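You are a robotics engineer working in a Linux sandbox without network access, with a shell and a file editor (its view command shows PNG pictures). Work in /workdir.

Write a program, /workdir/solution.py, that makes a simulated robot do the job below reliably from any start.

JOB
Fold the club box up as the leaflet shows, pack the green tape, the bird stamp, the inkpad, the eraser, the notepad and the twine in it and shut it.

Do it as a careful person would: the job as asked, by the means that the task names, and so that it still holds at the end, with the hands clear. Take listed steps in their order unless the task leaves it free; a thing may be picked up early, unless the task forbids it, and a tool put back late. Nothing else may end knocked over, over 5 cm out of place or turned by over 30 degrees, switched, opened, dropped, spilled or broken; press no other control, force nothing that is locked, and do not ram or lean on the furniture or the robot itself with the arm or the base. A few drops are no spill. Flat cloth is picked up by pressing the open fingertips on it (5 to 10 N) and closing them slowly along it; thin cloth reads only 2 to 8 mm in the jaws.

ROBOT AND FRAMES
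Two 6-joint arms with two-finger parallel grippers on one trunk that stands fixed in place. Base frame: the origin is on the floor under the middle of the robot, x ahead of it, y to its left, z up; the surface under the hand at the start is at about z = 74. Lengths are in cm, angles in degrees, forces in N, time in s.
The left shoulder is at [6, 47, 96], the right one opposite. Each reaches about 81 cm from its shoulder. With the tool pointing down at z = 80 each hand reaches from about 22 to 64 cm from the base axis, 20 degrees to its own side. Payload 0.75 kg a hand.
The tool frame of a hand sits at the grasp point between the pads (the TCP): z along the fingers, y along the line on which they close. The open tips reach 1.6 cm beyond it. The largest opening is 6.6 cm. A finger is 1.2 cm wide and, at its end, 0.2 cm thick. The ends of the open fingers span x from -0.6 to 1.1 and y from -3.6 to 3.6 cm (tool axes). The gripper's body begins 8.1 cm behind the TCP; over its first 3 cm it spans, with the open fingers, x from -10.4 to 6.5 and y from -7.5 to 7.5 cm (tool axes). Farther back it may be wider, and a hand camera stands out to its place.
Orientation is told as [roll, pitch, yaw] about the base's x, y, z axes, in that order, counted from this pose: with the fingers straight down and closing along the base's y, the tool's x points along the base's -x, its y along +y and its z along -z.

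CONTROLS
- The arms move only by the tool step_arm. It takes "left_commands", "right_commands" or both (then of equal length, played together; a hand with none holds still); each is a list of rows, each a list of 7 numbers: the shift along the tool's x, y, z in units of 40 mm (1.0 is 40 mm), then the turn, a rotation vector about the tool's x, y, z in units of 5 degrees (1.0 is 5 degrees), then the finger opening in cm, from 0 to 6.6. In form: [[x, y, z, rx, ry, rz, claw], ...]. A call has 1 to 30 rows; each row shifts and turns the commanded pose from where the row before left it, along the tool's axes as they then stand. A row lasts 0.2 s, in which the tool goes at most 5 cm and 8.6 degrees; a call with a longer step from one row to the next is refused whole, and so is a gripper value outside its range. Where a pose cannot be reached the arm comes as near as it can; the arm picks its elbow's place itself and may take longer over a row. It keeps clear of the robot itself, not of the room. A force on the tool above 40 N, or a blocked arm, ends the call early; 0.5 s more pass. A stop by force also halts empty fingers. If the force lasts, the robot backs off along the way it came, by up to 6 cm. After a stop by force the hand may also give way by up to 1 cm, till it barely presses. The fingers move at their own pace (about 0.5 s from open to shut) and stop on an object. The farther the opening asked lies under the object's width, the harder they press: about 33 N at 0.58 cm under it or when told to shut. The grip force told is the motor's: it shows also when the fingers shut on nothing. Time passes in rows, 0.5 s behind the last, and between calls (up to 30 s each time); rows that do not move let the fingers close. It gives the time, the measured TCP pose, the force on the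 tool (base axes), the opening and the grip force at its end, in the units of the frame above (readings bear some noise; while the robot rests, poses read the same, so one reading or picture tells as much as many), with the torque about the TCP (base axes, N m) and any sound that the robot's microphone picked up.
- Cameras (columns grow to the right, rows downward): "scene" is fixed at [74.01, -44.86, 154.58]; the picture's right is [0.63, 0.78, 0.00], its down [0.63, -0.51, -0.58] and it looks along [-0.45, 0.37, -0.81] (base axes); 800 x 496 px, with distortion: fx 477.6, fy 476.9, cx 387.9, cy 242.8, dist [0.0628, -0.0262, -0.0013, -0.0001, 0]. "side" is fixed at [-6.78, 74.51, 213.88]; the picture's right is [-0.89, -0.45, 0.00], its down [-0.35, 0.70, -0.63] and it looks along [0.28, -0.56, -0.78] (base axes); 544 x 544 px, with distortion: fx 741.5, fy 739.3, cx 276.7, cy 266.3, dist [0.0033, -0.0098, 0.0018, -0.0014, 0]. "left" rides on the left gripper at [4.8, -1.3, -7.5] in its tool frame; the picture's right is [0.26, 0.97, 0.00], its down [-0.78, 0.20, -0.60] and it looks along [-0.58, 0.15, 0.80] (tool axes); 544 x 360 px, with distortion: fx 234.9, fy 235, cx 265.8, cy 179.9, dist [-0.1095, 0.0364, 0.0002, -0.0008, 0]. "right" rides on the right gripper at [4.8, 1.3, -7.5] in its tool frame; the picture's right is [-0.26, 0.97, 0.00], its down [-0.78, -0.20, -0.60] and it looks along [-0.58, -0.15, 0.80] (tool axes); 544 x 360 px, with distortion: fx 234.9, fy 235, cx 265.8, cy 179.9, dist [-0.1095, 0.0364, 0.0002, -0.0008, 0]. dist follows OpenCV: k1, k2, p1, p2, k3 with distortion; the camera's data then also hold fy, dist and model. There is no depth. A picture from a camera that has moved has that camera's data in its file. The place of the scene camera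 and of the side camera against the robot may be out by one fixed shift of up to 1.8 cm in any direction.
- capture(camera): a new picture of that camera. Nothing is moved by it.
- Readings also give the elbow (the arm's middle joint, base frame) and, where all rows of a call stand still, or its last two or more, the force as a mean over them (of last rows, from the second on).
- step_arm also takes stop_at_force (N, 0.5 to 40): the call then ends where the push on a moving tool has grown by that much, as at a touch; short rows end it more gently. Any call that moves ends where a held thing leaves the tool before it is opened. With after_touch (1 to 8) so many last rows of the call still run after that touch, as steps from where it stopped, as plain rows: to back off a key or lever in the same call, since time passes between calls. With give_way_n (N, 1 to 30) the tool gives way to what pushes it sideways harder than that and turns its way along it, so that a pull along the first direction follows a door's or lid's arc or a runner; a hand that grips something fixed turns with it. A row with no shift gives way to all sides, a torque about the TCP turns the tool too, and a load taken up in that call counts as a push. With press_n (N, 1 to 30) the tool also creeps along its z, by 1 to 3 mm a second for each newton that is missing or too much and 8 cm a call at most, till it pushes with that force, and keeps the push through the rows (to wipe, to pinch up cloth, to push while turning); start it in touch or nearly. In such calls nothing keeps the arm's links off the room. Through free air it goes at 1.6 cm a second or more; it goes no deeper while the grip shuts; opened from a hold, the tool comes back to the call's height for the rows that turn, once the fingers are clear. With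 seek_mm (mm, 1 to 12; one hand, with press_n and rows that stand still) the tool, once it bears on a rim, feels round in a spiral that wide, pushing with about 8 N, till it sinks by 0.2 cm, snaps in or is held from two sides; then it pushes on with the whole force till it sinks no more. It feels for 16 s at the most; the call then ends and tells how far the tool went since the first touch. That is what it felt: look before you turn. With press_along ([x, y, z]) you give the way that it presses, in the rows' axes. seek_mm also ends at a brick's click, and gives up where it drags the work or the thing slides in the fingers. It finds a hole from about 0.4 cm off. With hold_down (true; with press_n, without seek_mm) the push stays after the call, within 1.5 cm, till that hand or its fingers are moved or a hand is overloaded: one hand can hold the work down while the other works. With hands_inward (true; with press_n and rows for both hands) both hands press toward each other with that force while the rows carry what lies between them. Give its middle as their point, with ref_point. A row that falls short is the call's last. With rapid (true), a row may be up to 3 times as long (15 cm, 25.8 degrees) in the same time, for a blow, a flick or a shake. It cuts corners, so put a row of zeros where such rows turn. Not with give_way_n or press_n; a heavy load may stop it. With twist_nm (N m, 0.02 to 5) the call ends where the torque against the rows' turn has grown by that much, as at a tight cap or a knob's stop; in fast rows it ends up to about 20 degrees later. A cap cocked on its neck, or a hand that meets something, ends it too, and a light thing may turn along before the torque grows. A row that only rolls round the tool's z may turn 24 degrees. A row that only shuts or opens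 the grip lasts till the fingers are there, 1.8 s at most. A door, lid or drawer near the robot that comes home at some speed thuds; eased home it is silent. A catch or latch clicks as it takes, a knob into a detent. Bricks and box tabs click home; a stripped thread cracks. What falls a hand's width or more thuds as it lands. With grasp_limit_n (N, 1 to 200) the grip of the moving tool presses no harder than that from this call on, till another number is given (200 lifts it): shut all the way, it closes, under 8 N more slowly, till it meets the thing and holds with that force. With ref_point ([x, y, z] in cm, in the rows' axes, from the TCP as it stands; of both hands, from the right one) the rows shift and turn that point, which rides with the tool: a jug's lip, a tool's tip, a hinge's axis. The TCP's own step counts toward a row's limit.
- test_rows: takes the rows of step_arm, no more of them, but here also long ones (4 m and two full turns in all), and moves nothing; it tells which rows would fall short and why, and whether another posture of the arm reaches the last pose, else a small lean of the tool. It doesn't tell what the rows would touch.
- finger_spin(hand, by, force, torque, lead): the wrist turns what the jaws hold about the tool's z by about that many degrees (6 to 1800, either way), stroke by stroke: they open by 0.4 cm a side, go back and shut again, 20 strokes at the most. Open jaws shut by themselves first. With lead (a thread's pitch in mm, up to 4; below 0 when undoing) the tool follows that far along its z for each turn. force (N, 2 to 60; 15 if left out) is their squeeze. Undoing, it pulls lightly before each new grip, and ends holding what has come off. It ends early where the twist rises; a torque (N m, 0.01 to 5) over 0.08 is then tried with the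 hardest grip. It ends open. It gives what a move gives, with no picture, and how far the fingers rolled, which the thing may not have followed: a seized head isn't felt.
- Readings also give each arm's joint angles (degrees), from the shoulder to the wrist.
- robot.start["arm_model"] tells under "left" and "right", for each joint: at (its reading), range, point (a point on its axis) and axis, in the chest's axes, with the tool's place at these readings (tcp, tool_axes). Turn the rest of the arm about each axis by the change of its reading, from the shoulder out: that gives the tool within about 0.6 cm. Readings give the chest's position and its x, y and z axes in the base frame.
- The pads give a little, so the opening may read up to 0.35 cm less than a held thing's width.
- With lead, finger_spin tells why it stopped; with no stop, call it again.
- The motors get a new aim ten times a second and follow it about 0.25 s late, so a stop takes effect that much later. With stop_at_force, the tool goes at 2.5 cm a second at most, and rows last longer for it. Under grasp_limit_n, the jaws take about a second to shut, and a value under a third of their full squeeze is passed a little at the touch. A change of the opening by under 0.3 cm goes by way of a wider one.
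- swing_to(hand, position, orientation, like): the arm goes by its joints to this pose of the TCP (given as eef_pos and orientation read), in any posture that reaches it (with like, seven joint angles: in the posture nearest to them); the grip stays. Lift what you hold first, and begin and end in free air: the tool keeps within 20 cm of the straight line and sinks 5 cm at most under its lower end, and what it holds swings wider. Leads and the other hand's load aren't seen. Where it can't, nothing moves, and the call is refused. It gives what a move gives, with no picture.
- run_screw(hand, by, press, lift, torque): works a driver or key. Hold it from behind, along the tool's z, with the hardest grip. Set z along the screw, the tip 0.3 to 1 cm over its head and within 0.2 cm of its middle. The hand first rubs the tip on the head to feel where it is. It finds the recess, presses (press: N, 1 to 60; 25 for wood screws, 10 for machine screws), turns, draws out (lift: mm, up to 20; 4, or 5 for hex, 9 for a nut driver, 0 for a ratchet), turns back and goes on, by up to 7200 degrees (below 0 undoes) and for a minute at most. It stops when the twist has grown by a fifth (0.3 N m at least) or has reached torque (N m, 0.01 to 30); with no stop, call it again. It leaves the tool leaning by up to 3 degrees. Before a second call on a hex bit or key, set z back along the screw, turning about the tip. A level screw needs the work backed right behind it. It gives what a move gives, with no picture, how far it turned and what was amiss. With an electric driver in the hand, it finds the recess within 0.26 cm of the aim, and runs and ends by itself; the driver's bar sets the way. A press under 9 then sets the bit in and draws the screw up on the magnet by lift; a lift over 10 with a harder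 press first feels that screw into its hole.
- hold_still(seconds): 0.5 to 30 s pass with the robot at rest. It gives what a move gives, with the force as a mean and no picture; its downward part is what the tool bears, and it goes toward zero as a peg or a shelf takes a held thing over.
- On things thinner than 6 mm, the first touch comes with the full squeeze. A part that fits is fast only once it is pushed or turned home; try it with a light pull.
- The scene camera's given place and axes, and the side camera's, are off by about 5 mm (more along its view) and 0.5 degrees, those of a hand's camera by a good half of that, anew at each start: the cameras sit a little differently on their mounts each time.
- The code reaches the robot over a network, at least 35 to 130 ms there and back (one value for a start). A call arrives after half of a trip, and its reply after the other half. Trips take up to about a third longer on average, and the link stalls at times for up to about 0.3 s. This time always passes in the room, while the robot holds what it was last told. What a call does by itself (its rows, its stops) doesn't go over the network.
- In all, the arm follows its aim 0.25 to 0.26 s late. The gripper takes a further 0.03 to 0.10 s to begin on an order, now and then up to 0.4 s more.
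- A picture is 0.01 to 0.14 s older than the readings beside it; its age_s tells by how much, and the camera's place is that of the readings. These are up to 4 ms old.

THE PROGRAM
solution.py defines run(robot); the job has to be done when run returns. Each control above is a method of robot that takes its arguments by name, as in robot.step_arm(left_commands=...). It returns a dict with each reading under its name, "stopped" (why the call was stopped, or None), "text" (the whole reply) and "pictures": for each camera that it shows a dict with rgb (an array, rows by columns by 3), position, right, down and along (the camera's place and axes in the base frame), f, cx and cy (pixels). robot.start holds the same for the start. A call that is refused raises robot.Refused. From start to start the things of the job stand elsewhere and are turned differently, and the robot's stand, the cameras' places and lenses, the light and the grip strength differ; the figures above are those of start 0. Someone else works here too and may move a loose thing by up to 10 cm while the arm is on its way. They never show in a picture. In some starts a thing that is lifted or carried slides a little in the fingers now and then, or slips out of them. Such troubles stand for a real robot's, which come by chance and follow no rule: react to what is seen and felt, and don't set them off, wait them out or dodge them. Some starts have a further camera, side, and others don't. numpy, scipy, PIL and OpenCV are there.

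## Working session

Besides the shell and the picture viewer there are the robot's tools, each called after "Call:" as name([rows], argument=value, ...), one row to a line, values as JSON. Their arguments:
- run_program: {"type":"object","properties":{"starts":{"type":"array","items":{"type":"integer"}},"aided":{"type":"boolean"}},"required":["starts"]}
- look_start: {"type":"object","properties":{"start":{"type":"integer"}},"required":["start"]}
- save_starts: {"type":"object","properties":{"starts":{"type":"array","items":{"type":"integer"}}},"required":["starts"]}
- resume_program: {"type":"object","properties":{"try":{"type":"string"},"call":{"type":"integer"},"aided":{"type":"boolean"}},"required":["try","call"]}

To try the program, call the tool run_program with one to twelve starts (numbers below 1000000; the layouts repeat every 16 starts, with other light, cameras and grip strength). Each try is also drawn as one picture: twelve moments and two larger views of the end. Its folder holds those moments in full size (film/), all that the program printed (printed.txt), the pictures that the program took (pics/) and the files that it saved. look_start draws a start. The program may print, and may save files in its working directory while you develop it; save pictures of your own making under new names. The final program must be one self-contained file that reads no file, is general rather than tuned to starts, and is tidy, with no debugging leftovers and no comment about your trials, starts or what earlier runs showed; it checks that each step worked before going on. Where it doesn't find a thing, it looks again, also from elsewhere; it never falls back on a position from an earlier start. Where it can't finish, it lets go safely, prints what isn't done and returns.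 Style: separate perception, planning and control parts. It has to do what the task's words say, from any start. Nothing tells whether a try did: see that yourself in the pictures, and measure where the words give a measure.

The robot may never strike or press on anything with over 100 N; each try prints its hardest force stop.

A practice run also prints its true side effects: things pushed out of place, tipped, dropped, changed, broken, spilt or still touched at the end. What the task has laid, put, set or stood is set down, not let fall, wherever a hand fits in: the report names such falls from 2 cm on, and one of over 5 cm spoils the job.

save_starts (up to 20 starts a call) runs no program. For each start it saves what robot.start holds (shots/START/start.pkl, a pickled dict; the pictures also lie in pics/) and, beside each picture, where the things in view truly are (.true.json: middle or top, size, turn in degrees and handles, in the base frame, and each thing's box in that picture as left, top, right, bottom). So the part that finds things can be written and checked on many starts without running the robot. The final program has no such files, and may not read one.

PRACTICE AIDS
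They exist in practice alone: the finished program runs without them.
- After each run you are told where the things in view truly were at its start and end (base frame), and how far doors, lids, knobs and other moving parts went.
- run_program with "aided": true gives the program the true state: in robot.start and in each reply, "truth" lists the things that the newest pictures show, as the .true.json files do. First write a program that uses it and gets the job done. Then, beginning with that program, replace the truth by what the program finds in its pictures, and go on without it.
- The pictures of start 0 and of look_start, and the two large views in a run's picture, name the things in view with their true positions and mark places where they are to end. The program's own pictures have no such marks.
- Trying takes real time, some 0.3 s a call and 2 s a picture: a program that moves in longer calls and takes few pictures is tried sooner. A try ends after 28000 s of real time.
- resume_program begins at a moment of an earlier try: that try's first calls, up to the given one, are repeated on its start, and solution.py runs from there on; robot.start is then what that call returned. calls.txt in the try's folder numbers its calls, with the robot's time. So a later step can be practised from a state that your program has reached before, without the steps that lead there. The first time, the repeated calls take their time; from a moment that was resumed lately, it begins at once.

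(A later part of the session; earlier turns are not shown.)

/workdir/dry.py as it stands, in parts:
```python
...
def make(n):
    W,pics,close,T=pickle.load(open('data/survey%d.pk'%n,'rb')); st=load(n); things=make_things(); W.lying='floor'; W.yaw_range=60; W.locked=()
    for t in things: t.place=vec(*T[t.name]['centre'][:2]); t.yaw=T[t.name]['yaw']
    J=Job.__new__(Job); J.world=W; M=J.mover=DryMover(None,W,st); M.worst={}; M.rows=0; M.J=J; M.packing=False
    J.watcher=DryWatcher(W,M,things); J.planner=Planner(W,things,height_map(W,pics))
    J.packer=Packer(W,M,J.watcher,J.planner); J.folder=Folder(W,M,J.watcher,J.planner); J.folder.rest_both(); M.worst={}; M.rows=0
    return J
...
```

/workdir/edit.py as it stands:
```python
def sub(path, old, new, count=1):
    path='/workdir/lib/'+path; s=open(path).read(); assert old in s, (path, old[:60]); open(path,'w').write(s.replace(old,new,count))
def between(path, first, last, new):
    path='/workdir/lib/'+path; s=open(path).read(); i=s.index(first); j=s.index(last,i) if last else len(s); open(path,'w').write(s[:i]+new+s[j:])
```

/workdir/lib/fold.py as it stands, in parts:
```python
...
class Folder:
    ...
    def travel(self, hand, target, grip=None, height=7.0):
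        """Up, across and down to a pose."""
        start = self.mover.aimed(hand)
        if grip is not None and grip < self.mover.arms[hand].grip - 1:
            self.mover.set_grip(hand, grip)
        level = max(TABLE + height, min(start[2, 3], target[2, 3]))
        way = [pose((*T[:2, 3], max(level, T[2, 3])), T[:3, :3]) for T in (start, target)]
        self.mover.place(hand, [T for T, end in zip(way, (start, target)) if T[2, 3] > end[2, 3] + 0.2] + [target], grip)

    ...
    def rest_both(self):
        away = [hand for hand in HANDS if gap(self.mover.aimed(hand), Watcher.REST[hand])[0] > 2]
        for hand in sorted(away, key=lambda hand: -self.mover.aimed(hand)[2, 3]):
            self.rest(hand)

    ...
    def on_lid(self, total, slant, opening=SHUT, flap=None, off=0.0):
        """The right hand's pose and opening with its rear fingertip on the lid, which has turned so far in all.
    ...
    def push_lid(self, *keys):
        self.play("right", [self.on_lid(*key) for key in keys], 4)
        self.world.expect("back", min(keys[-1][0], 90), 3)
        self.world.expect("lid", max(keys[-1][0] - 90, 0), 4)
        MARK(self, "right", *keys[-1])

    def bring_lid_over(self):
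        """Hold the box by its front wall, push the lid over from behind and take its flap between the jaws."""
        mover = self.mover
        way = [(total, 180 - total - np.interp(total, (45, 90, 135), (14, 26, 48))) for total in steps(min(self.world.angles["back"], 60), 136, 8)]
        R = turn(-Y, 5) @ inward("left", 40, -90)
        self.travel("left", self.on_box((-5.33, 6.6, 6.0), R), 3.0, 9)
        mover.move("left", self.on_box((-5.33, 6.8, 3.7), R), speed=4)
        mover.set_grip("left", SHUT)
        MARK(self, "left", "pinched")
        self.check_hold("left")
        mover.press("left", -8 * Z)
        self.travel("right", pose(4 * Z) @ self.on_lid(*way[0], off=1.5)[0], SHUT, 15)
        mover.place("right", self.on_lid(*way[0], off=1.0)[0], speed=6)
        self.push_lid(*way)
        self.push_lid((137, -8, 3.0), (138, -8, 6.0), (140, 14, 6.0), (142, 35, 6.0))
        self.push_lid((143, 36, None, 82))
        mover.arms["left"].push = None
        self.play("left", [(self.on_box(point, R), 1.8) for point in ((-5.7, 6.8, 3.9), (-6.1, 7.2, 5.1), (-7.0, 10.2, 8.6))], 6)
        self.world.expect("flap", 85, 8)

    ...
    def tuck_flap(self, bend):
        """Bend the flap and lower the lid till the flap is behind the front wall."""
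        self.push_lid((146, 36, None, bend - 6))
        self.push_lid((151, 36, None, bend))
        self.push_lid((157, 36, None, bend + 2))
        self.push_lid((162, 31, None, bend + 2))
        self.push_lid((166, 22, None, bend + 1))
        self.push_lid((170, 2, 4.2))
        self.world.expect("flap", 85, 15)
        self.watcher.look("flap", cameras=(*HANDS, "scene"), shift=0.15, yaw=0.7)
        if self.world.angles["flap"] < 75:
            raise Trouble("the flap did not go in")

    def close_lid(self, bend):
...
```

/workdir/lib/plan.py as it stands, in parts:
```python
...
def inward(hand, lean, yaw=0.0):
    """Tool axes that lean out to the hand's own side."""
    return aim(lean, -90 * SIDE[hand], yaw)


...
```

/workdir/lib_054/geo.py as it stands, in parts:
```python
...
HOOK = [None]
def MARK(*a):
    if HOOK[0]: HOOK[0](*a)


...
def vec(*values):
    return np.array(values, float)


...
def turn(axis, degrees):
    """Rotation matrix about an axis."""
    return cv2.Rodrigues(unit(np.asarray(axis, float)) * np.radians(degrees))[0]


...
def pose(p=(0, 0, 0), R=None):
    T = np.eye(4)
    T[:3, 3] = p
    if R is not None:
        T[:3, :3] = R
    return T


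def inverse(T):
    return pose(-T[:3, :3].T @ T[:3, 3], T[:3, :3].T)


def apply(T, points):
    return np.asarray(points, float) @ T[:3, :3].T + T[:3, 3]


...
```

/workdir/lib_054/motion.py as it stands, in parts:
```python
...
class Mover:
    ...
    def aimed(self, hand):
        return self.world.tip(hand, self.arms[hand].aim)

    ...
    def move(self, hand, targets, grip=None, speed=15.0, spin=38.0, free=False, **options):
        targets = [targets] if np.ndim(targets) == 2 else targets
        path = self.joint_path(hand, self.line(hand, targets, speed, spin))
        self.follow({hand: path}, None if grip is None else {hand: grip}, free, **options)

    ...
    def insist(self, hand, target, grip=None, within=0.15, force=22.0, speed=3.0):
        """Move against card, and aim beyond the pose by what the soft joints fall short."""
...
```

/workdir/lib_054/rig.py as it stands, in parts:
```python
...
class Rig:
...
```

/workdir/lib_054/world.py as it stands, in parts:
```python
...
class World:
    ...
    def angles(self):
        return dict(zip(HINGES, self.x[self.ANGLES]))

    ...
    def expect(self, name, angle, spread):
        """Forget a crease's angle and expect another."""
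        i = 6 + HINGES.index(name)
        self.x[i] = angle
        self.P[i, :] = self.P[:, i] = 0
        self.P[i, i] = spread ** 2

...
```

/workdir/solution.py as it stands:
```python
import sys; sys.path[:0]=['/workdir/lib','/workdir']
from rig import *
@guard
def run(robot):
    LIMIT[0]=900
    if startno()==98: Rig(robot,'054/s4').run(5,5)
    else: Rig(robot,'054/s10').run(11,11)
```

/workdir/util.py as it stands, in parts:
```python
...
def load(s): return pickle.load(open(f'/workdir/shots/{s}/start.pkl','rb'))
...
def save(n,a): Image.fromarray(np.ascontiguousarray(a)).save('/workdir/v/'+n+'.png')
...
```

Call:
resume_program(try="054_start98", call=310, aided=true)

```text
start 98: the program ran to its end; ended at 563 s after 48 calls; force stops 0; side effects: none; picture: runs/055_start98/film.png
truly, at the start (base frame, cm): club box middle [36.7, -8.5, 74.1], turned -104.0 degrees; green tape middle [36.2, 25.2, 74.9], turned -126.0 degrees; club box inside top [36.9, -8.6, 74.3], turned -104.0 degrees; bird stamp middle [63.0, -23.0, 75.0], turned -40.0 degrees; inkpad middle [41.0, -43.4, 74.9], turned -116.0 degrees; eraser middle [43.9, 12.5, 74.8], turned 114.0 degrees; notepad middle [31.8, 16.0, 74.8], turned 148.0 degrees; twine middle [27.1, -26.2, 75.0], turned 97.0 degrees; club box right back ear middle [41.7, -21.5, 74.1], turned to 0.0 degrees (shut 90.0, open 0.0); club box right side middle [34.0, -19.6, 74.1], turned to 0.0 degrees (shut 90.0, open 0.0); club box right lid wing middle [49.4, -22.2, 74.1], turned to 0.0 degrees (shut 90.0, open 0.0); club box back wall middle [44.4, -10.4, 74.1], turned to -0.0 degrees (shut 90.0, open 0.0); club box right front ear middle [26.1, -17.7, 74.1], turned to -0.0 degrees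 (shut 90.0, open 0.0); club box left front ear middle [31.4, 4.5, 74.1], turned to -0.0 degrees (shut 90.0, open 0.0); club box left side middle [39.4, 2.6, 74.1], turned to 0.0 degrees (shut 90.0, open 0.0); club box lid middle [51.6, -12.1, 74.1], turned to -0.0 degrees (shut 90.0, open 0.0)
truly, at the end (base frame, cm): club box middle [36.3, -6.3, 74.2], turned -84.0 degrees; green tape middle [36.2, 25.2, 74.9], turned -126.0 degrees; club box inside top [36.4, -6.3, 74.3], turned -84.0 degrees; bird stamp middle [63.0, -23.0, 75.0], turned -40.0 degrees; inkpad middle [41.0, -43.4, 74.9], turned -116.0 degrees; eraser middle [44.0, 21.9, 74.8], turned 147.0 degrees; notepad middle [28.3, 18.8, 74.8], turned 129.0 degrees; twine middle [27.1, -26.2, 75.0], turned 97.0 degrees; purple bead middle [34.9, 31.3, 76.1], turned -90.0 degrees; gold spacer middle [39.9, 31.3, 75.7], turned -90.0 degrees; end ball middle [34.9, 36.0, 76.0], turned -90.0 degrees; club box right side middle [37.2, -15.5, 76.4], turned to 89.0 degrees (shut 90.0, open 0.0); dotted bead middle [44.9, 31.3, 76.2], turned -90.0 degrees; club box left side middle [35.3, 2.8, 76.4], turned to 89.2 degrees (shut 90.0, open 0.0); pink bead middle [39.9, 36.0, 76.1], turned -90.0 degrees; bead board middle [39.9, 36.0, 74.9], turned -90.0 degrees
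truly, parts that move: club box right back ear turns from 90 (shut) to 0 (open) degrees: 0 at the start, -27.2 to 148.9 on the way, 86.8 at the end; club box right side turns from 90 (shut) to 0 (open) degrees: 0 at the start, 0 to 145.9 on the way, 89 at the end; club box right lid wing turns from 90 (shut) to 0 (open) degrees: 0 at the start, 0 to 1.5 on the way, 1.5 at the end; club box back wall turns from 90 (shut) to 0 (open) degrees: -0 at the start, -2 to 5.5 on the way, -0.4 at the end; club box right front ear turns from 90 (shut) to 0 (open) degrees: -0 at the start, -27.2 to 149.7 on the way, 89.6 at the end; club box left front ear turns from 90 (shut) to 0 (open) degrees: -0 at the start, -31.2 to 149 on the way, 89.6 at the end; club box left side turns from 90 (shut) to 0 (open) degrees: 0 at the start, 0 to 147.4 on the way, 89.2 at the end; club box lid turns from 90 (shut) to 0 (open) degrees: -0 at the start, -0.1 to 1.7 on the way, 0.2 at the end
```

Call:
resume_program(try="054_start111", call=773, aided=true)

```text
start 111: the program ran to its end; ended at 1255 s after 0 calls; force stops 0; side effects: none; picture: runs/056_start111/film.png
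truly, at the start (base frame, cm): club box middle [39.6, -6.5, 74.1], turned -72.0 degrees; green tape middle [31.3, 13.5, 74.9], turned 78.0 degrees; club box inside top [39.7, -6.4, 74.3], turned -72.0 degrees; bird stamp middle [47.2, -26.2, 75.0], turned -94.0 degrees; inkpad middle [38.6, -30.4, 74.9], turned 84.0 degrees; eraser middle [54.4, 15.6, 74.8], turned -67.0 degrees; notepad middle [44.3, 12.9, 74.8], turned -163.0 degrees; twine middle [31.6, -35.8, 75.0], turned -52.0 degrees; club box left side middle [36.1, 4.4, 74.1], turned to 0.0 degrees (shut 90.0, open 0.0); club box left front ear middle [28.3, 1.9, 74.1], turned to -0.0 degrees (shut 90.0, open 0.0); club box left back ear middle [43.6, 6.8, 74.1], turned to 0.0 degrees (shut 90.0, open 0.0); club box right front ear middle [35.3, -19.8, 74.1], turned to -0.0 degrees (shut 90.0, open 0.0); club box right side middle [43.1, -17.3, 74.1], turned to 0.0 degrees (shut 90.0, open 0.0); club box left lid wing middle [51.2, 8.2, 74.1], turned to 0.0 degrees (shut 90.0, open 0.0); purple bead middle [34.9, 31.3, 76.1], turned -90.0 degrees; club box front wall middle [32.0, -8.9, 74.1], turned to -0.0 degrees (shut 90.0, open 0.0)
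truly, at the end (base frame, cm): club box middle [35.3, -1.4, 74.1], turned -94.0 degrees; green tape middle [33.9, 3.2, 75.2], turned 134.0 degrees; club box inside top [35.5, -1.4, 74.3], turned -94.0 degrees; bird stamp middle [37.9, -6.6, 75.3], turned 175.0 degrees; inkpad middle [33.5, -6.5, 75.2], turned -3.0 degrees; eraser middle [38.0, -1.8, 75.1], turned -4.0 degrees; notepad middle [38.4, 2.6, 75.1], turned 176.0 degrees; twine middle [34.1, -1.8, 75.3], turned -57.0 degrees; purple bead middle [34.9, 31.3, 76.1], turned -90.0 degrees; gold spacer middle [39.9, 31.3, 75.7], turned -90.0 degrees; club box left side middle [35.9, 7.8, 76.4], turned to 89.0 degrees (shut 90.0, open 0.0); end ball middle [34.9, 36.0, 76.0], turned -90.0 degrees; club box left front ear middle [30.4, 5.3, 76.4], turned to 89.6 degrees (shut 90.0, open 0.0); dotted bead middle [44.9, 31.3, 76.2], turned -90.0 degrees; pink bead middle [39.9, 36.0, 76.1], turned -90.0 degrees; club box left lid wing middle [47.6, 6.5, 82.2], turned to 89.3 degrees (shut 90.0, open 0.0)
truly, parts that move: club box left side turns from 90 (shut) to 0 (open) degrees: 0 at the start, 0 to 147 on the way, 89 at the end; club box left front ear turns from 90 (shut) to 0 (open) degrees: -0 at the start, -29 to 149.3 on the way, 89.6 at the end; club box left back ear turns from 90 (shut) to 0 (open) degrees: 0 at the start, -29 to 148.5 on the way, 85.7 at the end; club box right front ear turns from 90 (shut) to 0 (open) degrees: -0 at the start, -33.2 to 148.6 on the way, 89.6 at the end; club box right side turns from 90 (shut) to 0 (open) degrees: 0 at the start, 0 to 147.9 on the way, 89.1 at the end; club box left lid wing turns from 90 (shut) to 0 (open) degrees: 0 at the start, 0 to 152.7 on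 the way, 89.3 at the end; club box front wall turns from 90 (shut) to 0 (open) degrees: -0 at the start, -0.6 to 90.8 on the way, 89.4 at the end; club box wall top turns from 90 (shut) to 0 (open) degrees: -0 at the start, -0 to 98.1 on the way, 81.5 at the end
```

```bash
cd /workdir/runs; cut -c1-150 055_start98/log.txt | tail -14; echo; cut -c1-250 056_start111/log.txt
```

```text
326 roll 6 r [-4.4 -4.8  4.6] F [0 1 8] w 4.44 | [36.4, -7.0] 6.0  side-=88 top=83
327 roll 7 r [-4.5 -4.8  4. ] F [ 1 -1  8] w 4.44 | [36.4, -7.0] 6.0  side-=91 top=95
328 roll 8 r [-4.5 -4.7  3.4] F [ 0 -2 10] w 4.32 | [36.4, -7.0] 6.0  front ear-=94 top=99 inner=20
329 roll 9 r [-4.5 -4.7  2.9] F [1 0 8] w 4.23 | [36.4, -7.0] 6.0  inner=30
330 roll 10 r [-4.2 -4.8  2.2] F [-3 -4  6] w 3.72 | [36.4, -7.0] 6.0  inner=42
331 roll 11 r [-4.4 -4.8  1.7] F [-3 -4  6] w 3.26 | [36.4, -7.0] 6.0  inner=52
334 low r [-4.8 -4.8  1.6] F [11  7  1] w 3.32 | [36.4, -7.0] 6.0  front ear-=90 inner=58
336 squeeze 0 r [-5.1 -4.9  1.8] F [-6 -6  6] w 0.83 | [36.3, -6.9] 6.0  top=72 inner=108
339 shut r [-5.  -4.6  1.7] F [-5 -4 11] w 0.83 | [36.4, -6.6] 6.0  front ear+=90
341 look lesc 0.84 [36.5 -6.7  6.2] err [ 0.1 -0.1  0.2] 
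   SOUND heard click, click
348 press 12 0.00 8 0.88 l [-5.2  6.   4.8] F [ 2 -7 12] w 0.0 | [36.4, -6.6] 6.0 1 side+=89 top=80 inner=100
358 look leriscsi 0.91 [36.3 -6.4  5.9] err [ 0.  -0.1 -0.1] inner:99/98
CK s5 358 t=563 wall 818 cpu 4

WATCHDOG
ERR [('run', 69), ('run', 7), ('run', 58), ('shut', 146), ('repeat', 44), ('close', 145), ('close_lid', 518), ('bring_lid_over', 474), ('travel', 44), ('set_grip', 217), ('follow', 117), ('_play', 145), ('g', 19)] rig.Watchdog
```

```bash
cd /workdir; sed -i 's/LIMIT\[0\]=900/LIMIT[0]=3000/' solution.py; cat solution.py
```

```text
import sys; sys.path[:0]=['/workdir/lib','/workdir']
from rig import *
@guard
def run(robot):
    LIMIT[0]=3000
    if startno()==98: Rig(robot,'054/s4').run(5,5)
    else: Rig(robot,'054/s10').run(11,11)
```

Call:
resume_program(try="054_start111", call=773, aided=true)

```text
start 111: the program ran to its end; ended at 1462 s after 113 calls; force stops 0; side effects: none; picture: runs/057_start111/film.png
truly, at the start (base frame, cm): club box middle [39.6, -6.5, 74.1], turned -72.0 degrees; green tape middle [31.3, 13.5, 74.9], turned 78.0 degrees; club box inside top [39.7, -6.4, 74.3], turned -72.0 degrees; bird stamp middle [47.2, -26.2, 75.0], turned -94.0 degrees; inkpad middle [38.6, -30.4, 74.9], turned 84.0 degrees; eraser middle [54.4, 15.6, 74.8], turned -67.0 degrees; notepad middle [44.3, 12.9, 74.8], turned -163.0 degrees; twine middle [31.6, -35.8, 75.0], turned -52.0 degrees; club box left side middle [36.1, 4.4, 74.1], turned to 0.0 degrees (shut 90.0, open 0.0); club box left front ear middle [28.3, 1.9, 74.1], turned to -0.0 degrees (shut 90.0, open 0.0); club box left back ear middle [43.6, 6.8, 74.1], turned to 0.0 degrees (shut 90.0, open 0.0); club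 box right front ear middle [35.3, -19.8, 74.1], turned to -0.0 degrees (shut 90.0, open 0.0); club box right side middle [43.1, -17.3, 74.1], turned to 0.0 degrees (shut 90.0, open 0.0); club box left lid wing middle [51.2, 8.2, 74.1], turned to 0.0 degrees (shut 90.0, open 0.0); purple bead middle [34.9, 31.3, 76.1], turned -90.0 degrees; club box front wall middle [32.0, -8.9, 74.1], turned to -0.0 degrees (shut 90.0, open 0.0)
truly, at the end (base frame, cm): purple bead middle [34.9, 31.3, 76.1], turned -90.0 degrees; club box left side middle [36.1, 7.7, 76.4], turned to 89.8 degrees (shut 90.0, open 0.0); club box left lid wing middle [36.6, 7.3, 76.8], turned to 87.7 degrees (shut 90.0, open 0.0); gold spacer middle [39.9, 31.3, 75.7], turned -90.0 degrees; club box left front ear middle [30.7, 5.2, 76.4], turned to 89.6 degrees (shut 90.0, open 0.0); end ball middle [34.9, 36.0, 76.0], turned -90.0 degrees; dotted bead middle [44.9, 31.3, 76.2], turned -90.0 degrees; club box left back ear middle [41.4, 4.9, 76.4], turned to 89.4 degrees (shut 90.0, open 0.0); bead board middle [39.9, 36.0, 74.9], turned -90.0 degrees; club box wall top middle [30.3, -1.1, 78.6], turned to 91.6 degrees (shut 90.0, open 0.0); club box lid middle [36.4, -1.4, 78.5], turned to 94.8 degrees (shut 90.0, open 0.0); club box right side middle [35.2, -10.5, 76.4], turned to 89.8 degrees (shut 90.0, open 0.0); club box right lid wing middle [35.7, -10.2, 76.8], turned to 87.9 degrees (shut 90.0, open 0.0); club box inner wall middle [30.7, -1.2, 76.4], turned to 87.5 degrees (shut 90.0, open 0.0); club box front wall middle [30.0, -1.1, 76.4], turned to 89.4 degrees (shut 90.0, open 0.0); club box back wall middle [41.4, -1.7, 76.4], turned to 87.3 degrees (shut 90.0, open 0.0)
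truly, parts that move: club box left side turns from 90 (shut) to 0 (open) degrees: 0 at the start, 0 to 89.8 on the way, 89.8 at the end; club box left front ear turns from 90 (shut) to 0 (open) degrees: -0 at the start, -0 to 89.6 on the way, 89.6 at the end; club box left back ear turns from 90 (shut) to 0 (open) degrees: 0 at the start, 0 to 89.4 on the way, 89.4 at the end; club box right front ear turns from 90 (shut) to 0 (open) degrees: -0 at the start, -0 to -0 on the way, -0 at the end; club box right side turns from 90 (shut) to 0 (open) degrees: 0 at the start, 0 to 89.8 on the way, 89.8 at the end; club box left lid wing turns from 90 (shut) to 0 (open) degrees: 0 at the start, 0 to 89.3 on the way, 87.7 at the end; club box front wall turns from 90 (shut) to 0 (open) degrees: -0 at the start, -0 to 89.8 on the way, 89.4 at the end; club box wall top turns from 90 (shut) to 0 (open) degrees: 81.5 at the start, 81.5 to 92.5 on the way, 91.6 at the end
```

```bash
cd /workdir/runs; cut -c1-250 057_start111/log.txt
```

```text
779 pinched l [-5.   6.6  3.7] F [0 0 6] w 0.91 | [35.6, -1.4] -4.0 1 side+=89 front ear+=90 back ear+=86 front ear-=90 side-=89 wing+=89 front=90 top=83 inner=97 back ear-=86 back=43 wing-=89 flap=71
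789 136 -4.00 r [ 1.9 -1.6  9.8] F [-5 -8  3] w 0.0 | [35.9, -1.2] -3.0 5 lid=42
790 142 35 6.00 r [-1.9 -1.4  9.7] F [ 6  7 -2] w 6.0 | [35.7, -1.3] -3.0 4 lid=46 flap=81
791 143 36 None 82 r [-1.8 -1.4  9.5] F [ 5  6 -1] w 4.94 | [35.7, -1.3] -3.0 4 lid=49 flap=89
794 look lesc 0.80 [35.4 -1.4 -4.4] err [ 0.  -0.3 -0.4] back:91/43
800 pinned l [-5.5  5.6  4.8] F [ 3 -7 15] w 0.0 | [35.4, -1.1] -4.0  wing+=86 top=87 inner=92 lid=46 flap=84
801 146 36 None 98 r [-1.7 -1.5  8.8] F [-4 -7  3] w 4.26 | [35.4, -1.1] -4.0  lid=52 flap=100
802 151 36 None 104 r [-1.8 -1.4  8.1] F [-4 -8  3] w 3.99 | [35.4, -1.1] -4.0  lid=59 flap=103
803 157 36 None 106 r [-1.9 -1.4  7.3] F [-1 -3  2] w 3.69 | [35.4, -1.0] -4.0  lid=64 flap=113
804 162 31 None 106 r [-2.2 -1.4  6.9] F [-1  0  4] w 3.88 | [35.4, -1.0] -4.0  lid=68 flap=107
805 166 22 None 105 r [-2.4 -1.3  6.7] F [-4 -8  4] w 3.8 | [35.4, -1.0] -4.0  lid=71 flap=102
806 170 2 4.20 r [-2.2 -1.3  7.2] F [-4 -7  6] w 4.22 | [35.4, -1.0] -4.0  lid=75 flap=91
809 look lerisc 0.88 [35.5 -1.3 -4.3] err [ 0.1 -0.3 -0.3] top:82/89 inner:99/90 back:87/43 flap:88/91
811 176 -2 3.20 r [-2.1 -1.   7.2] F [ 0 -2 22] w 3.61 | [35.4, -0.7] -4.0  top=90 inner=90
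812 181 0 3.20 r [-2.2 -0.8  7.1] F [ 0  3 11] w 3.42 | [35.6, -0.6] -4.0  
813 pressed r [-2.2 -0.8  7.1] F [-3 -2 26] w 3.42 | [35.6, -0.6] -4.0  
821 look leriscsi 0.81 [ 36.1  -7.2 -17.2] err [-0.1 -0.2 -0.2] top:82/91 inner:99/88 back:48/43 lid:43/53 wing-:94/88
829 pinched r [ 0.5 -9.1  2.9] F [ 3  5 -1] w 0.19 | [36.2, -7.2] -17.0  back=47 lid=44 flap=72
830 carried r [ 0.5 -9.2  2.8] F [-4 -8  4] w 0.19 | [35.6, -1.5] -3.0  
838 look leriscsi 0.77 [35.6 -1.6 -3.4] err [-0.  -0.1 -0.4] top:83/91 inner:99/88 back:48/47 wing-:95/88
844 pinched l [-5.   6.8  3.6] F [0 0 2] w 0.91 | [35.8, -1.5] -3.0 2 top=92
854 136 -4.00 r [ 1.5 -1.6  9.6] F [-7 -7  2] w 0.0 | [35.8, -1.5] -3.0 3 lid=61
855 142 35 6.00 r [-1.9 -1.5  9.6] F [ 6  7 -3] w 6.04 | [35.8, -1.5] -3.0 3 
856 143 36 None 82 r [-1.7 -1.4  9.4] F [ 4  8 -2] w 5.24 | [35.8, -1.5] -3.0 3 
859 look lesc 0.78 [35.5 -1.7 -4. ] err [ 0.  -0.3  0. ] top:83/92 inner:99/88 back:81/47 flap:93/72 wing-:95/88
865 pinned l [-5.4  5.8  4.8] F [ 1 -5 19] w 0.0 | [35.5, -1.4] -4.0  
866 146 36 None 101 r [-1.5 -1.5  8.9] F [-5 -7  3] w 4.14 | [35.5, -1.4] -4.0  lid=64 flap=88
867 151 36 None 107 r [-1.8 -1.5  8.1] F [-5 -6  2] w 3.88 | [35.5, -1.4] -4.0  lid=67 flap=94
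868 157 36 None 109 r [-1.9 -1.5  7.4] F [-1  1  4] w 4.07 | [35.5, -1.4] -4.0  lid=70 flap=98
869 162 31 None 109 r [-2.1 -1.5  6.8] F [0 2 4] w 3.76 | [35.5, -1.4] -4.0  lid=74 flap=102
870 166 22 None 108 r [-2.3 -1.5  6.6] F [-6 -9  4] w 3.72 | [35.5, -1.4] -4.0  lid=77 flap=97
871 170 2 4.20 r [-2.5 -1.4  6.7] F [-5 -7  4] w 4.1 | [35.5, -1.4] -4.0  lid=80 flap=93
874 look lerisc 0.84 [35.6 -1.6 -4. ] err [ 0.1 -0.2 -0. ] top:83/92 inner:99/88 back:87/47 flap:79/93 wing-:95/88
876 176 -2 3.20 r [-2.4 -1.3  5.8] F [-1  0  5] w 3.23 | [35.7, -1.3] -3.0  back ear-=89 back=86 lid=87
877 181 0 3.20 r [-2.2 -1.4  5.1] F [ 6  8 -1] w 3.23 | [35.7, -1.3] -3.0  lid=91 flap=88
878 pressed r [-2.6 -1.8  4.4] F [1 1 6] w 3.23 | [35.7, -1.4] -3.0  lid=95 flap=85
886 look leriscsi 0.95 [35.6 -1.6 -3.1] err [-0.1 -0.2 -0.1] top:83/92 inner:99/88 lid:93/95 flap:90/85 wing-:95/88
CK s11 886 t=1461 wall 434 cpu 30
```

```bash
cd /workdir; ls runs/057_start111/pics | grep png | tr '\n' ' '; python - <<'E'
import sys; sys.path[:0]=['lib']
from rig import *
ims=[]
for n in (794,809):
    pr,pics,a,T=pickle.load(open('runs/057_start111/look%d.pk'%n,'rb'))
    for p in pics:
        im=p.rgb
        if p.camera=='scene':
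            W=pickle.loads(pr); 
            im=cv2.resize(im[130:340,220:540],(544,360),interpolation=cv2.INTER_CUBIC)
        ims.append(im)
ims.insert(1,np.zeros_like(ims[0]))
Image.fromarray(np.vstack([np.hstack(ims[:3]),np.hstack(ims[3:6])])).save('v.png')
E
```

```text
833_side.png 853_left.png 854_scene.png 867_left.png 868_right.png 869_scene.png 878_left.png 879_right.png 880_scene.png 881_side.png 895_left.png 896_right.png 897_scene.png 898_side.png 918_left.png 919_scene.png 932_left.png 933_right.png 934_scene.png 943_left.png 944_right.png 945_scene.png 946_side.png 
```

View /workdir/v.png

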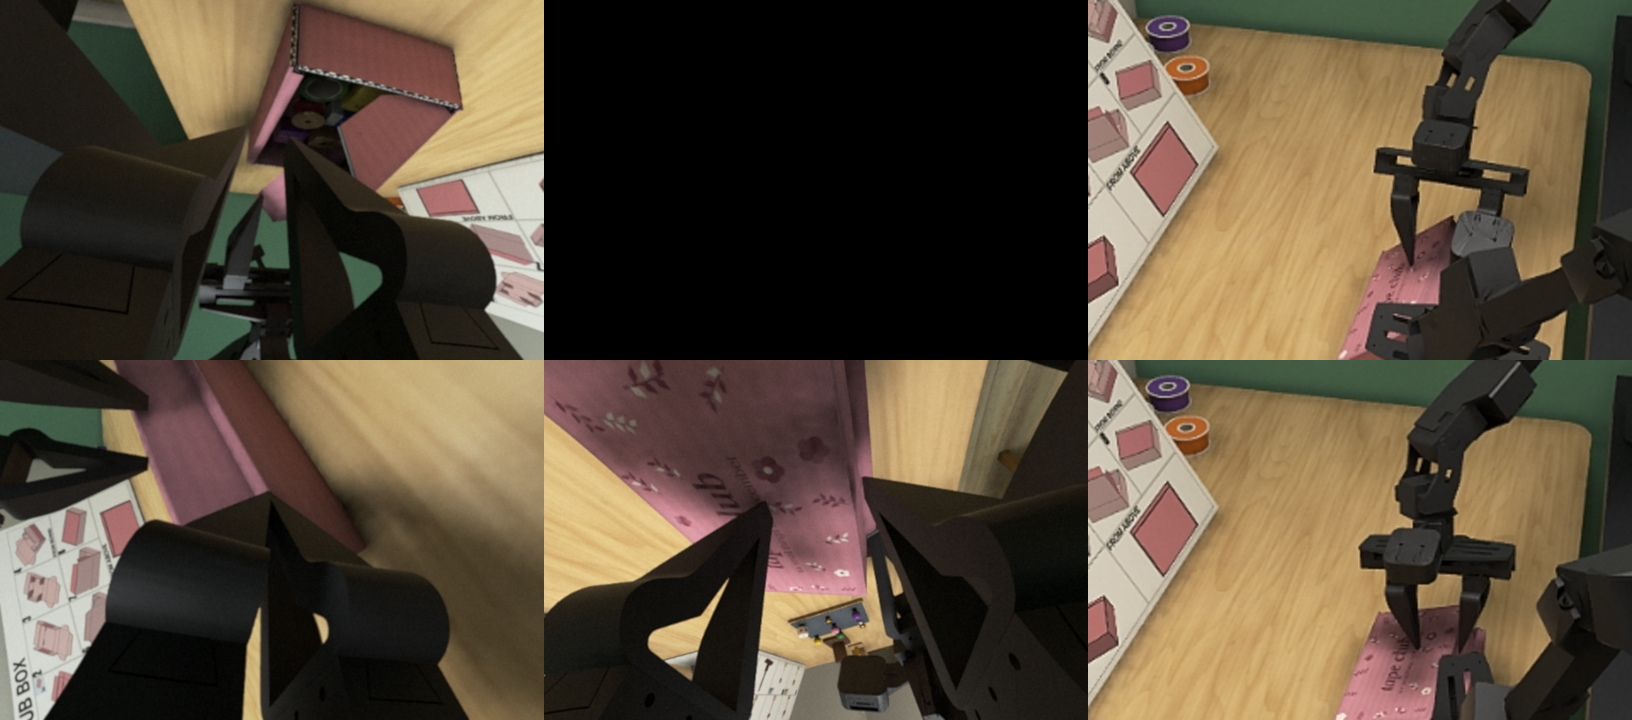

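```bash
cd /workdir; cat > e60.py <<'E'
from edit import *
sub('fold.py','''        self.push_lid((166, 22, None, bend + 1))
        self.push_lid((170, 2, 4.2))
''','''        self.push_lid((166, 23, None, bend + 1))
        self.mover.insist("right", *self.on_lid(167.5, 19, None, bend + 1), within=0.2, force=13)
        MARK(self, "right", "insisted")
        self.push_lid((172, 10, 4.0), (172, 2, 4.2))
''')
sub('fold.py','R = turn(-Y, 5) @ inward("left", 40, -90)','R = turn(-Y, 2) @ inward("left", 40, -90)')
sub('fold.py','''        start = self.mover.aimed(hand)
        if start[2, 3] < TABLE + 8:
            self.mover.move(hand, pose((*start[:2, 3], TABLE + 8), start[:3, :3]), free=True)
''','''        start, level = self.mover.aimed(hand), TABLE + (17 if self.world.angles["lid"] > 20 else 8)
        if start[2, 3] < level:
            self.mover.move(hand, pose((*start[:2, 3], level), start[:3, :3]), free=True)
''')
E
python e60.py; cat > t49.py <<'E'
from dry import *
J=make(16); W=J.world; M=J.mover; F=J.folder
for t in J.watcher.things: t.place=vec(70,50)
W.put(J.planner.pack_pose)
for k in HINGES: W.expect(k,{'back':43,'lid':0,'flap':70,'top':81,'inner':99}.get(k,89),1)
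def hook(who,tag,*a):
    if tag=='right':
        T=inverse(W.box)@M.tip(tag); w=M.arms[tag].width; print(a,apply(T,(0,w/2,0)).round(1),apply(T,(0,-w/2,0)).round(1))
geo.HOOK[0]=hook
F.close_lid(104); F.rest_both(); print(M.worst)
E
python t49.py | tail -9; cat > solution.py <<'E'
import sys; sys.path[:0]=['/workdir/lib','/workdir']
from rig import *
@guard
def run(robot):
    LIMIT[0]=2850
    Rig(robot).run(0,11)
E
```

```text
(157, 36, None, 106) [-4.1 -1.5  6.4] [-0.3 -1.5  7.3]
(162, 31, None, 106) [-4.2 -1.5  5.9] [-0.5 -1.5  6.8]
(166, 23, None, 105) [-4.3 -1.5  5.8] [-0.6 -1.5  6.4]
('insisted',) [-4.3 -1.5  5.8] [-0.7 -1.5  6.2]
(172, 2, 4.2) [-5.  -1.5  6.1] [-0.8 -1.5  5.7]
(176, -2, 3.2) [-4.  -1.5  5.6] [-0.9 -1.5  5.2]
(181, 0, 3.2) [-4.1 -1.5  4.6] [-0.9 -1.5  4.7]
('pressed',) [-4.1 -1.5  4.6] [-0.9 -1.5  4.7]
{'reach': np.float64(5.7350802326195165), 'plat': np.float64(3.7596727589220036), 'body': np.float64(4.941352851990061), 'hands': np.float64(3.28560695601551), 'room': np.float64(2.754215527435592), 'q4': np.float64(13.146377918714963), 'things': np.float64(42.059565035119114)}
```

Call:
run_program(starts=[208,209,213,214,215,216,217,218,219,220,221,223], aided=true)

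```text
start 208: the program ran to its end; ended at 878 s after 551 calls; force stops 0; side effects: none; picture: runs/058_start208/film.png
truly, at the start (base frame, cm): club box middle [39.0, -12.1, 74.1], turned -84.0 degrees; green tape middle [31.0, 9.5, 74.9], turned -33.0 degrees; club box inside top [39.2, -12.0, 74.3], turned -84.0 degrees; bird stamp middle [36.7, -41.3, 75.0], turned 105.0 degrees; inkpad middle [48.3, -32.4, 74.9], turned 150.0 degrees; eraser middle [43.7, 7.7, 74.8], turned 138.0 degrees; notepad middle [51.2, 19.7, 74.8], turned -13.0 degrees; twine middle [48.1, -43.7, 75.0], turned -168.0 degrees; club box right front ear middle [32.1, -24.2, 74.1], turned to -0.0 degrees (shut 90.0, open 0.0); club box right side middle [40.2, -23.4, 74.1], turned to 0.0 degrees (shut 90.0, open 0.0); club box left front ear middle [29.7, -1.6, 74.1], turned to -0.0 degrees (shut 90.0, open 0.0); club box left side middle [37.8, -0.7, 74.1], turned to 0.0 degrees (shut 90.0, open 0.0); club box right back ear middle [48.0, -22.6, 74.1], turned to 0.0 degrees (shut 90.0, open 0.0); club box front wall middle [31.1, -12.9, 74.1], turned to -0.0 degrees (shut 90.0, open 0.0); club box wall top middle [28.5, -13.2, 74.1], turned to -0.0 degrees (shut 90.0, open 0.0); club box inner wall middle [26.0, -13.4, 74.1], turned to -0.0 degrees (shut 90.0, open 0.0)
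truly, at the end (base frame, cm): club box middle [28.6, -1.6, 78.1], turned -93.0 degrees; green tape middle [27.8, 15.5, 74.9], turned -63.0 degrees; bird stamp middle [36.7, -41.3, 75.0], turned 105.0 degrees; inkpad middle [48.3, -32.4, 74.9], turned 150.0 degrees; eraser middle [40.2, 20.1, 74.8], turned 142.0 degrees; notepad middle [51.2, 19.7, 74.8], turned -13.0 degrees; twine middle [48.1, -43.7, 75.0], turned -168.0 degrees; club box left side middle [30.7, 7.5, 79.7], turned to 89.6 degrees (shut 90.0, open 0.0); purple bead middle [34.9, 31.3, 76.1], turned -90.0 degrees; gold spacer middle [39.9, 31.3, 75.7], turned -90.0 degrees; club box left back ear middle [34.4, 4.8, 75.9], turned to 85.9 degrees (shut 90.0, open 0.0); end ball middle [34.9, 36.0, 76.0], turned -90.0 degrees; dotted bead middle [44.9, 31.3, 76.2], turned -90.0 degrees; club box wall top middle [28.0, -1.5, 85.1], turned to 80.7 degrees (shut 90.0, open 0.0); pink bead middle [39.9, 36.0, 76.1], turned -90.0 degrees; club box left lid wing middle [43.1, 8.0, 74.2], turned to 0.3 degrees (shut 90.0, open 0.0)
truly, parts that move: club box right front ear turns from 90 (shut) to 0 (open) degrees: -0 at the start, -27.7 to 148.5 on the way, 89.6 at the end; club box right side turns from 90 (shut) to 0 (open) degrees: 0 at the start, 0 to 146.1 on the way, 88.7 at the end; club box left front ear turns from 90 (shut) to 0 (open) degrees: -0 at the start, -44.2 to 149.1 on the way, 89.6 at the end; club box left side turns from 90 (shut) to 0 (open) degrees: 0 at the start, 0 to 150.5 on the way, 89.6 at the end; club box right back ear turns from 90 (shut) to 0 (open) degrees: 0 at the start, -27.7 to 149.8 on the way, 86.3 at the end; club box front wall turns from 90 (shut) to 0 (open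) degrees: -0 at the start, -2.1 to 90.8 on the way, 89.4 at the end; club box wall top turns from 90 (shut) to 0 (open) degrees: -0 at the start, -0 to 98.6 on the way, 80.7 at the end; club box inner wall turns from 90 (shut) to 0 (open) degrees: -0 at the start, -0 to 108.6 on the way, 98.3 at the end

start 209: the program ran to its end; ended at 1237 s after 775 calls; force stops 0; side effects: none; picture: runs/058_start209/film.png
truly, at the start (base frame, cm): club box middle [39.4, -15.0, 74.1], turned -106.0 degrees; green tape middle [27.2, 18.0, 74.9], turned -89.0 degrees; club box inside top [39.6, -15.1, 74.3], turned -106.0 degrees; bird stamp middle [42.1, -39.7, 75.0], turned -136.0 degrees; inkpad middle [56.8, -36.7, 74.9], turned -69.0 degrees; eraser middle [53.7, -2.2, 74.8], turned -85.0 degrees; notepad middle [39.2, 13.6, 74.8], turned 123.0 degrees; twine middle [50.1, -42.9, 75.0], turned 4.0 degrees; club box left front ear middle [34.8, -1.8, 74.1], turned to -0.0 degrees (shut 90.0, open 0.0); club box left side middle [42.6, -4.1, 74.1], turned to 0.0 degrees (shut 90.0, open 0.0); club box front wall middle [31.8, -12.8, 74.1], turned to -0.0 degrees (shut 90.0, open 0.0); club box wall top middle [29.3, -12.1, 74.1], turned to -0.0 degrees (shut 90.0, open 0.0); club box inner wall middle [26.9, -11.3, 74.1], turned to -0.0 degrees (shut 90.0, open 0.0); club box left back ear middle [50.2, -6.3, 74.1], turned to 0.0 degrees (shut 90.0, open 0.0); club box right side middle [36.2, -26.0, 74.1], turned to 0.0 degrees (shut 90.0, open 0.0); club box back wall middle [47.0, -17.3, 74.1], turned to -0.0 degrees (shut 90.0, open 0.0)
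truly, at the end (base frame, cm): club box left back ear middle [31.6, 15.0, 76.4], turned to 89.4 degrees (shut 90.0, open 0.0); purple bead middle [34.9, 26.3, 76.1], turned -90.0 degrees; club box back wall middle [37.9, 13.0, 76.4], turned to 87.4 degrees (shut 90.0, open 0.0); club box left lid wing middle [27.9, 11.2, 76.7], turned to 87.7 degrees (shut 90.0, open 0.0); club box left side middle [27.3, 10.9, 76.4], turned to 89.9 degrees (shut 90.0, open 0.0); club box lid middle [36.1, 8.3, 78.3], turned to 96.3 degrees (shut 90.0, open 0.0); gold spacer middle [39.9, 26.3, 75.7], turned -90.0 degrees; end ball middle [34.9, 31.0, 76.0], turned -90.0 degrees; pink bead middle [39.9, 31.0, 76.1], turned -90.0 degrees; dotted bead middle [44.9, 26.3, 76.2], turned -90.0 degrees; bead board middle [39.9, 31.0, 74.9], turned -90.0 degrees; club box wall top middle [34.0, 2.6, 78.7], turned to 87.6 degrees (shut 90.0, open 0.0); gold spacer middle [34.9, 35.7, 75.7], turned -90.0 degrees; club box inner wall middle [34.1, 3.0, 76.5], turned to 92.3 degrees (shut 90.0, open 0.0); green bead middle [39.9, 35.7, 76.1], turned -90.0 degrees; club box front wall middle [33.9, 2.3, 76.4], turned to 89.4 degrees (shut 90.0, open 0.0)
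truly, parts that move: club box left front ear turns from 90 (shut) to 0 (open) degrees: -0 at the start, -45 to 148.6 on the way, 89.6 at the end; club box left side turns from 90 (shut) to 0 (open) degrees: 0 at the start, 0 to 150.8 on the way, 89.9 at the end; club box front wall turns from 90 (shut) to 0 (open) degrees: -0 at the start, -2.8 to 90.7 on the way, 89.4 at the end; club box wall top turns from 90 (shut) to 0 (open) degrees: -0 at the start, -0 to 98.7 on the way, 87.6 at the end; club box inner wall turns from 90 (shut) to 0 (open) degrees: -0 at the start, -0 to 107.3 on the way, 92.3 at the end; club box left back ear turns from 90 (shut) to 0 (open) degrees: 0 at the start, -45 to 147 on the way, 89.4 at the end; club box right side turns from 90 (shut) to 0 (open) degrees: 0 at the start, 0 to 149.4 on the way, 89.9 at the end; club box back wall turns from 90 (shut) to 0 (open) degrees: -0 at the start, -2.7 to 87.4 on the way, 87.4 at the end
the flap did not go in
the flap did not go in

start 213: the program ran to its end; ended at 1046 s after 685 calls; force stops 0; side effects: none; picture: runs/058_start213/film.png
truly, at the start (base frame, cm): club box middle [34.8, -8.9, 74.1], turned -97.0 degrees; green tape middle [51.4, 9.8, 74.9], turned 176.0 degrees; club box inside top [34.9, -8.9, 74.3], turned -97.0 degrees; bird stamp middle [48.2, -32.4, 75.0], turned -174.0 degrees; inkpad middle [33.7, -33.4, 74.9], turned -136.0 degrees; eraser middle [32.4, 21.2, 74.8], turned -60.0 degrees; notepad middle [61.3, 8.1, 74.8], turned -108.0 degrees; twine middle [30.8, -27.5, 75.0], turned -108.0 degrees; club box left side middle [36.1, 2.4, 74.1], turned to 0.0 degrees (shut 90.0, open 0.0); club box left front ear middle [28.0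, 3.4, 74.1], turned to -0.0 degrees (shut 90.0, open 0.0); club box left back ear middle [43.9, 1.5, 74.1], turned to 0.0 degrees (shut 90.0, open 0.0); club box front wall middle [26.9, -8.0, 74.1], turned to -0.0 degrees (shut 90.0, open 0.0); purple bead middle [34.9, 31.3, 76.1], turned -90.0 degrees; club box wall top middle [24.3, -7.7, 74.1], turned to -0.0 degrees (shut 90.0, open 0.0); club box left lid wing middle [51.4, -0.5, 74.1], turned to 0.0 degrees (shut 90.0, open 0.0); gold spacer middle [39.9, 31.3, 75.7], turned -90.0 degrees
truly, at the end (base frame, cm): club box middle [35.8, 1.8, 74.1], turned -94.0 degrees; green tape middle [34.4, 6.7, 75.2], turned -116.0 degrees; club box inside top [36.0, 1.8, 74.3], turned -94.0 degrees; bird stamp middle [38.4, -3.1, 75.3], turned 176.0 degrees; inkpad middle [34.0, -3.0, 75.2], turned 175.0 degrees; eraser middle [38.2, 1.5, 75.1], turned -3.0 degrees; notepad middle [61.3, 8.1, 74.8], turned -108.0 degrees; twine middle [30.8, -27.5, 75.0], turned -108.0 degrees; purple bead middle [34.9, 31.3, 76.1], turned -90.0 degrees; club box left side middle [36.4, 10.9, 76.4], turned to 88.7 degrees (shut 90.0, open 0.0); club box left front ear middle [30.9, 8.4, 76.5], turned to 89.6 degrees (shut 90.0, open 0.0); gold spacer middle [39.9, 31.3, 75.7], turned -90.0 degrees; end ball middle [34.9, 36.0, 76.0], turned -90.0 degrees; club box left back ear middle [41.8, 8.1, 76.4], turned to 85.8 degrees (shut 90.0, open 0.0); club box wall top middle [30.5, 2.1, 78.7], turned to 81.1 degrees (shut 90.0, open 0.0); pink bead middle [39.9, 36.0, 76.1], turned -90.0 degrees
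truly, parts that move: club box left side turns from 90 (shut) to 0 (open) degrees: 0 at the start, 0 to 147 on the way, 88.7 at the end; club box left front ear turns from 90 (shut) to 0 (open) degrees: -0 at the start, -29.2 to 149.2 on the way, 89.6 at the end; club box left back ear turns from 90 (shut) to 0 (open) degrees: 0 at the start, -29.2 to 149 on the way, 85.8 at the end; club box front wall turns from 90 (shut) to 0 (open) degrees: -0 at the start, -1.2 to 91 on the way, 89.4 at the end; club box wall top turns from 90 (shut) to 0 (open) degrees: -0 at the start, -0 to 98.7 on the way, 81.1 at the end; club box left lid wing turns from 90 (shut) to 0 (open) degrees: 0 at the start, 0 to 147.7 on the way, 86.3 at the end; club box right side turns from 90 (shut) to 0 (open) degrees: 0 at the start, 0 to 146.8 on the way, 89 at the end; club box right back ear turns from 90 (shut) to 0 (open) degrees: 0 at the start, -28.1 to 150.5 on the way, 86.7 at the end
the double wall did not close
the notepad cannot be reached
the notepad cannot be reached
the notepad cannot be reached
the notepad cannot be reached
the notepad cannot be reached
the notepad cannot be reached
the notepad cannot be reached

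start 214: the program ran to its end; ended at 1303 s after 834 calls; force stops 0; side effects: none; picture: runs/058_start214/film.png
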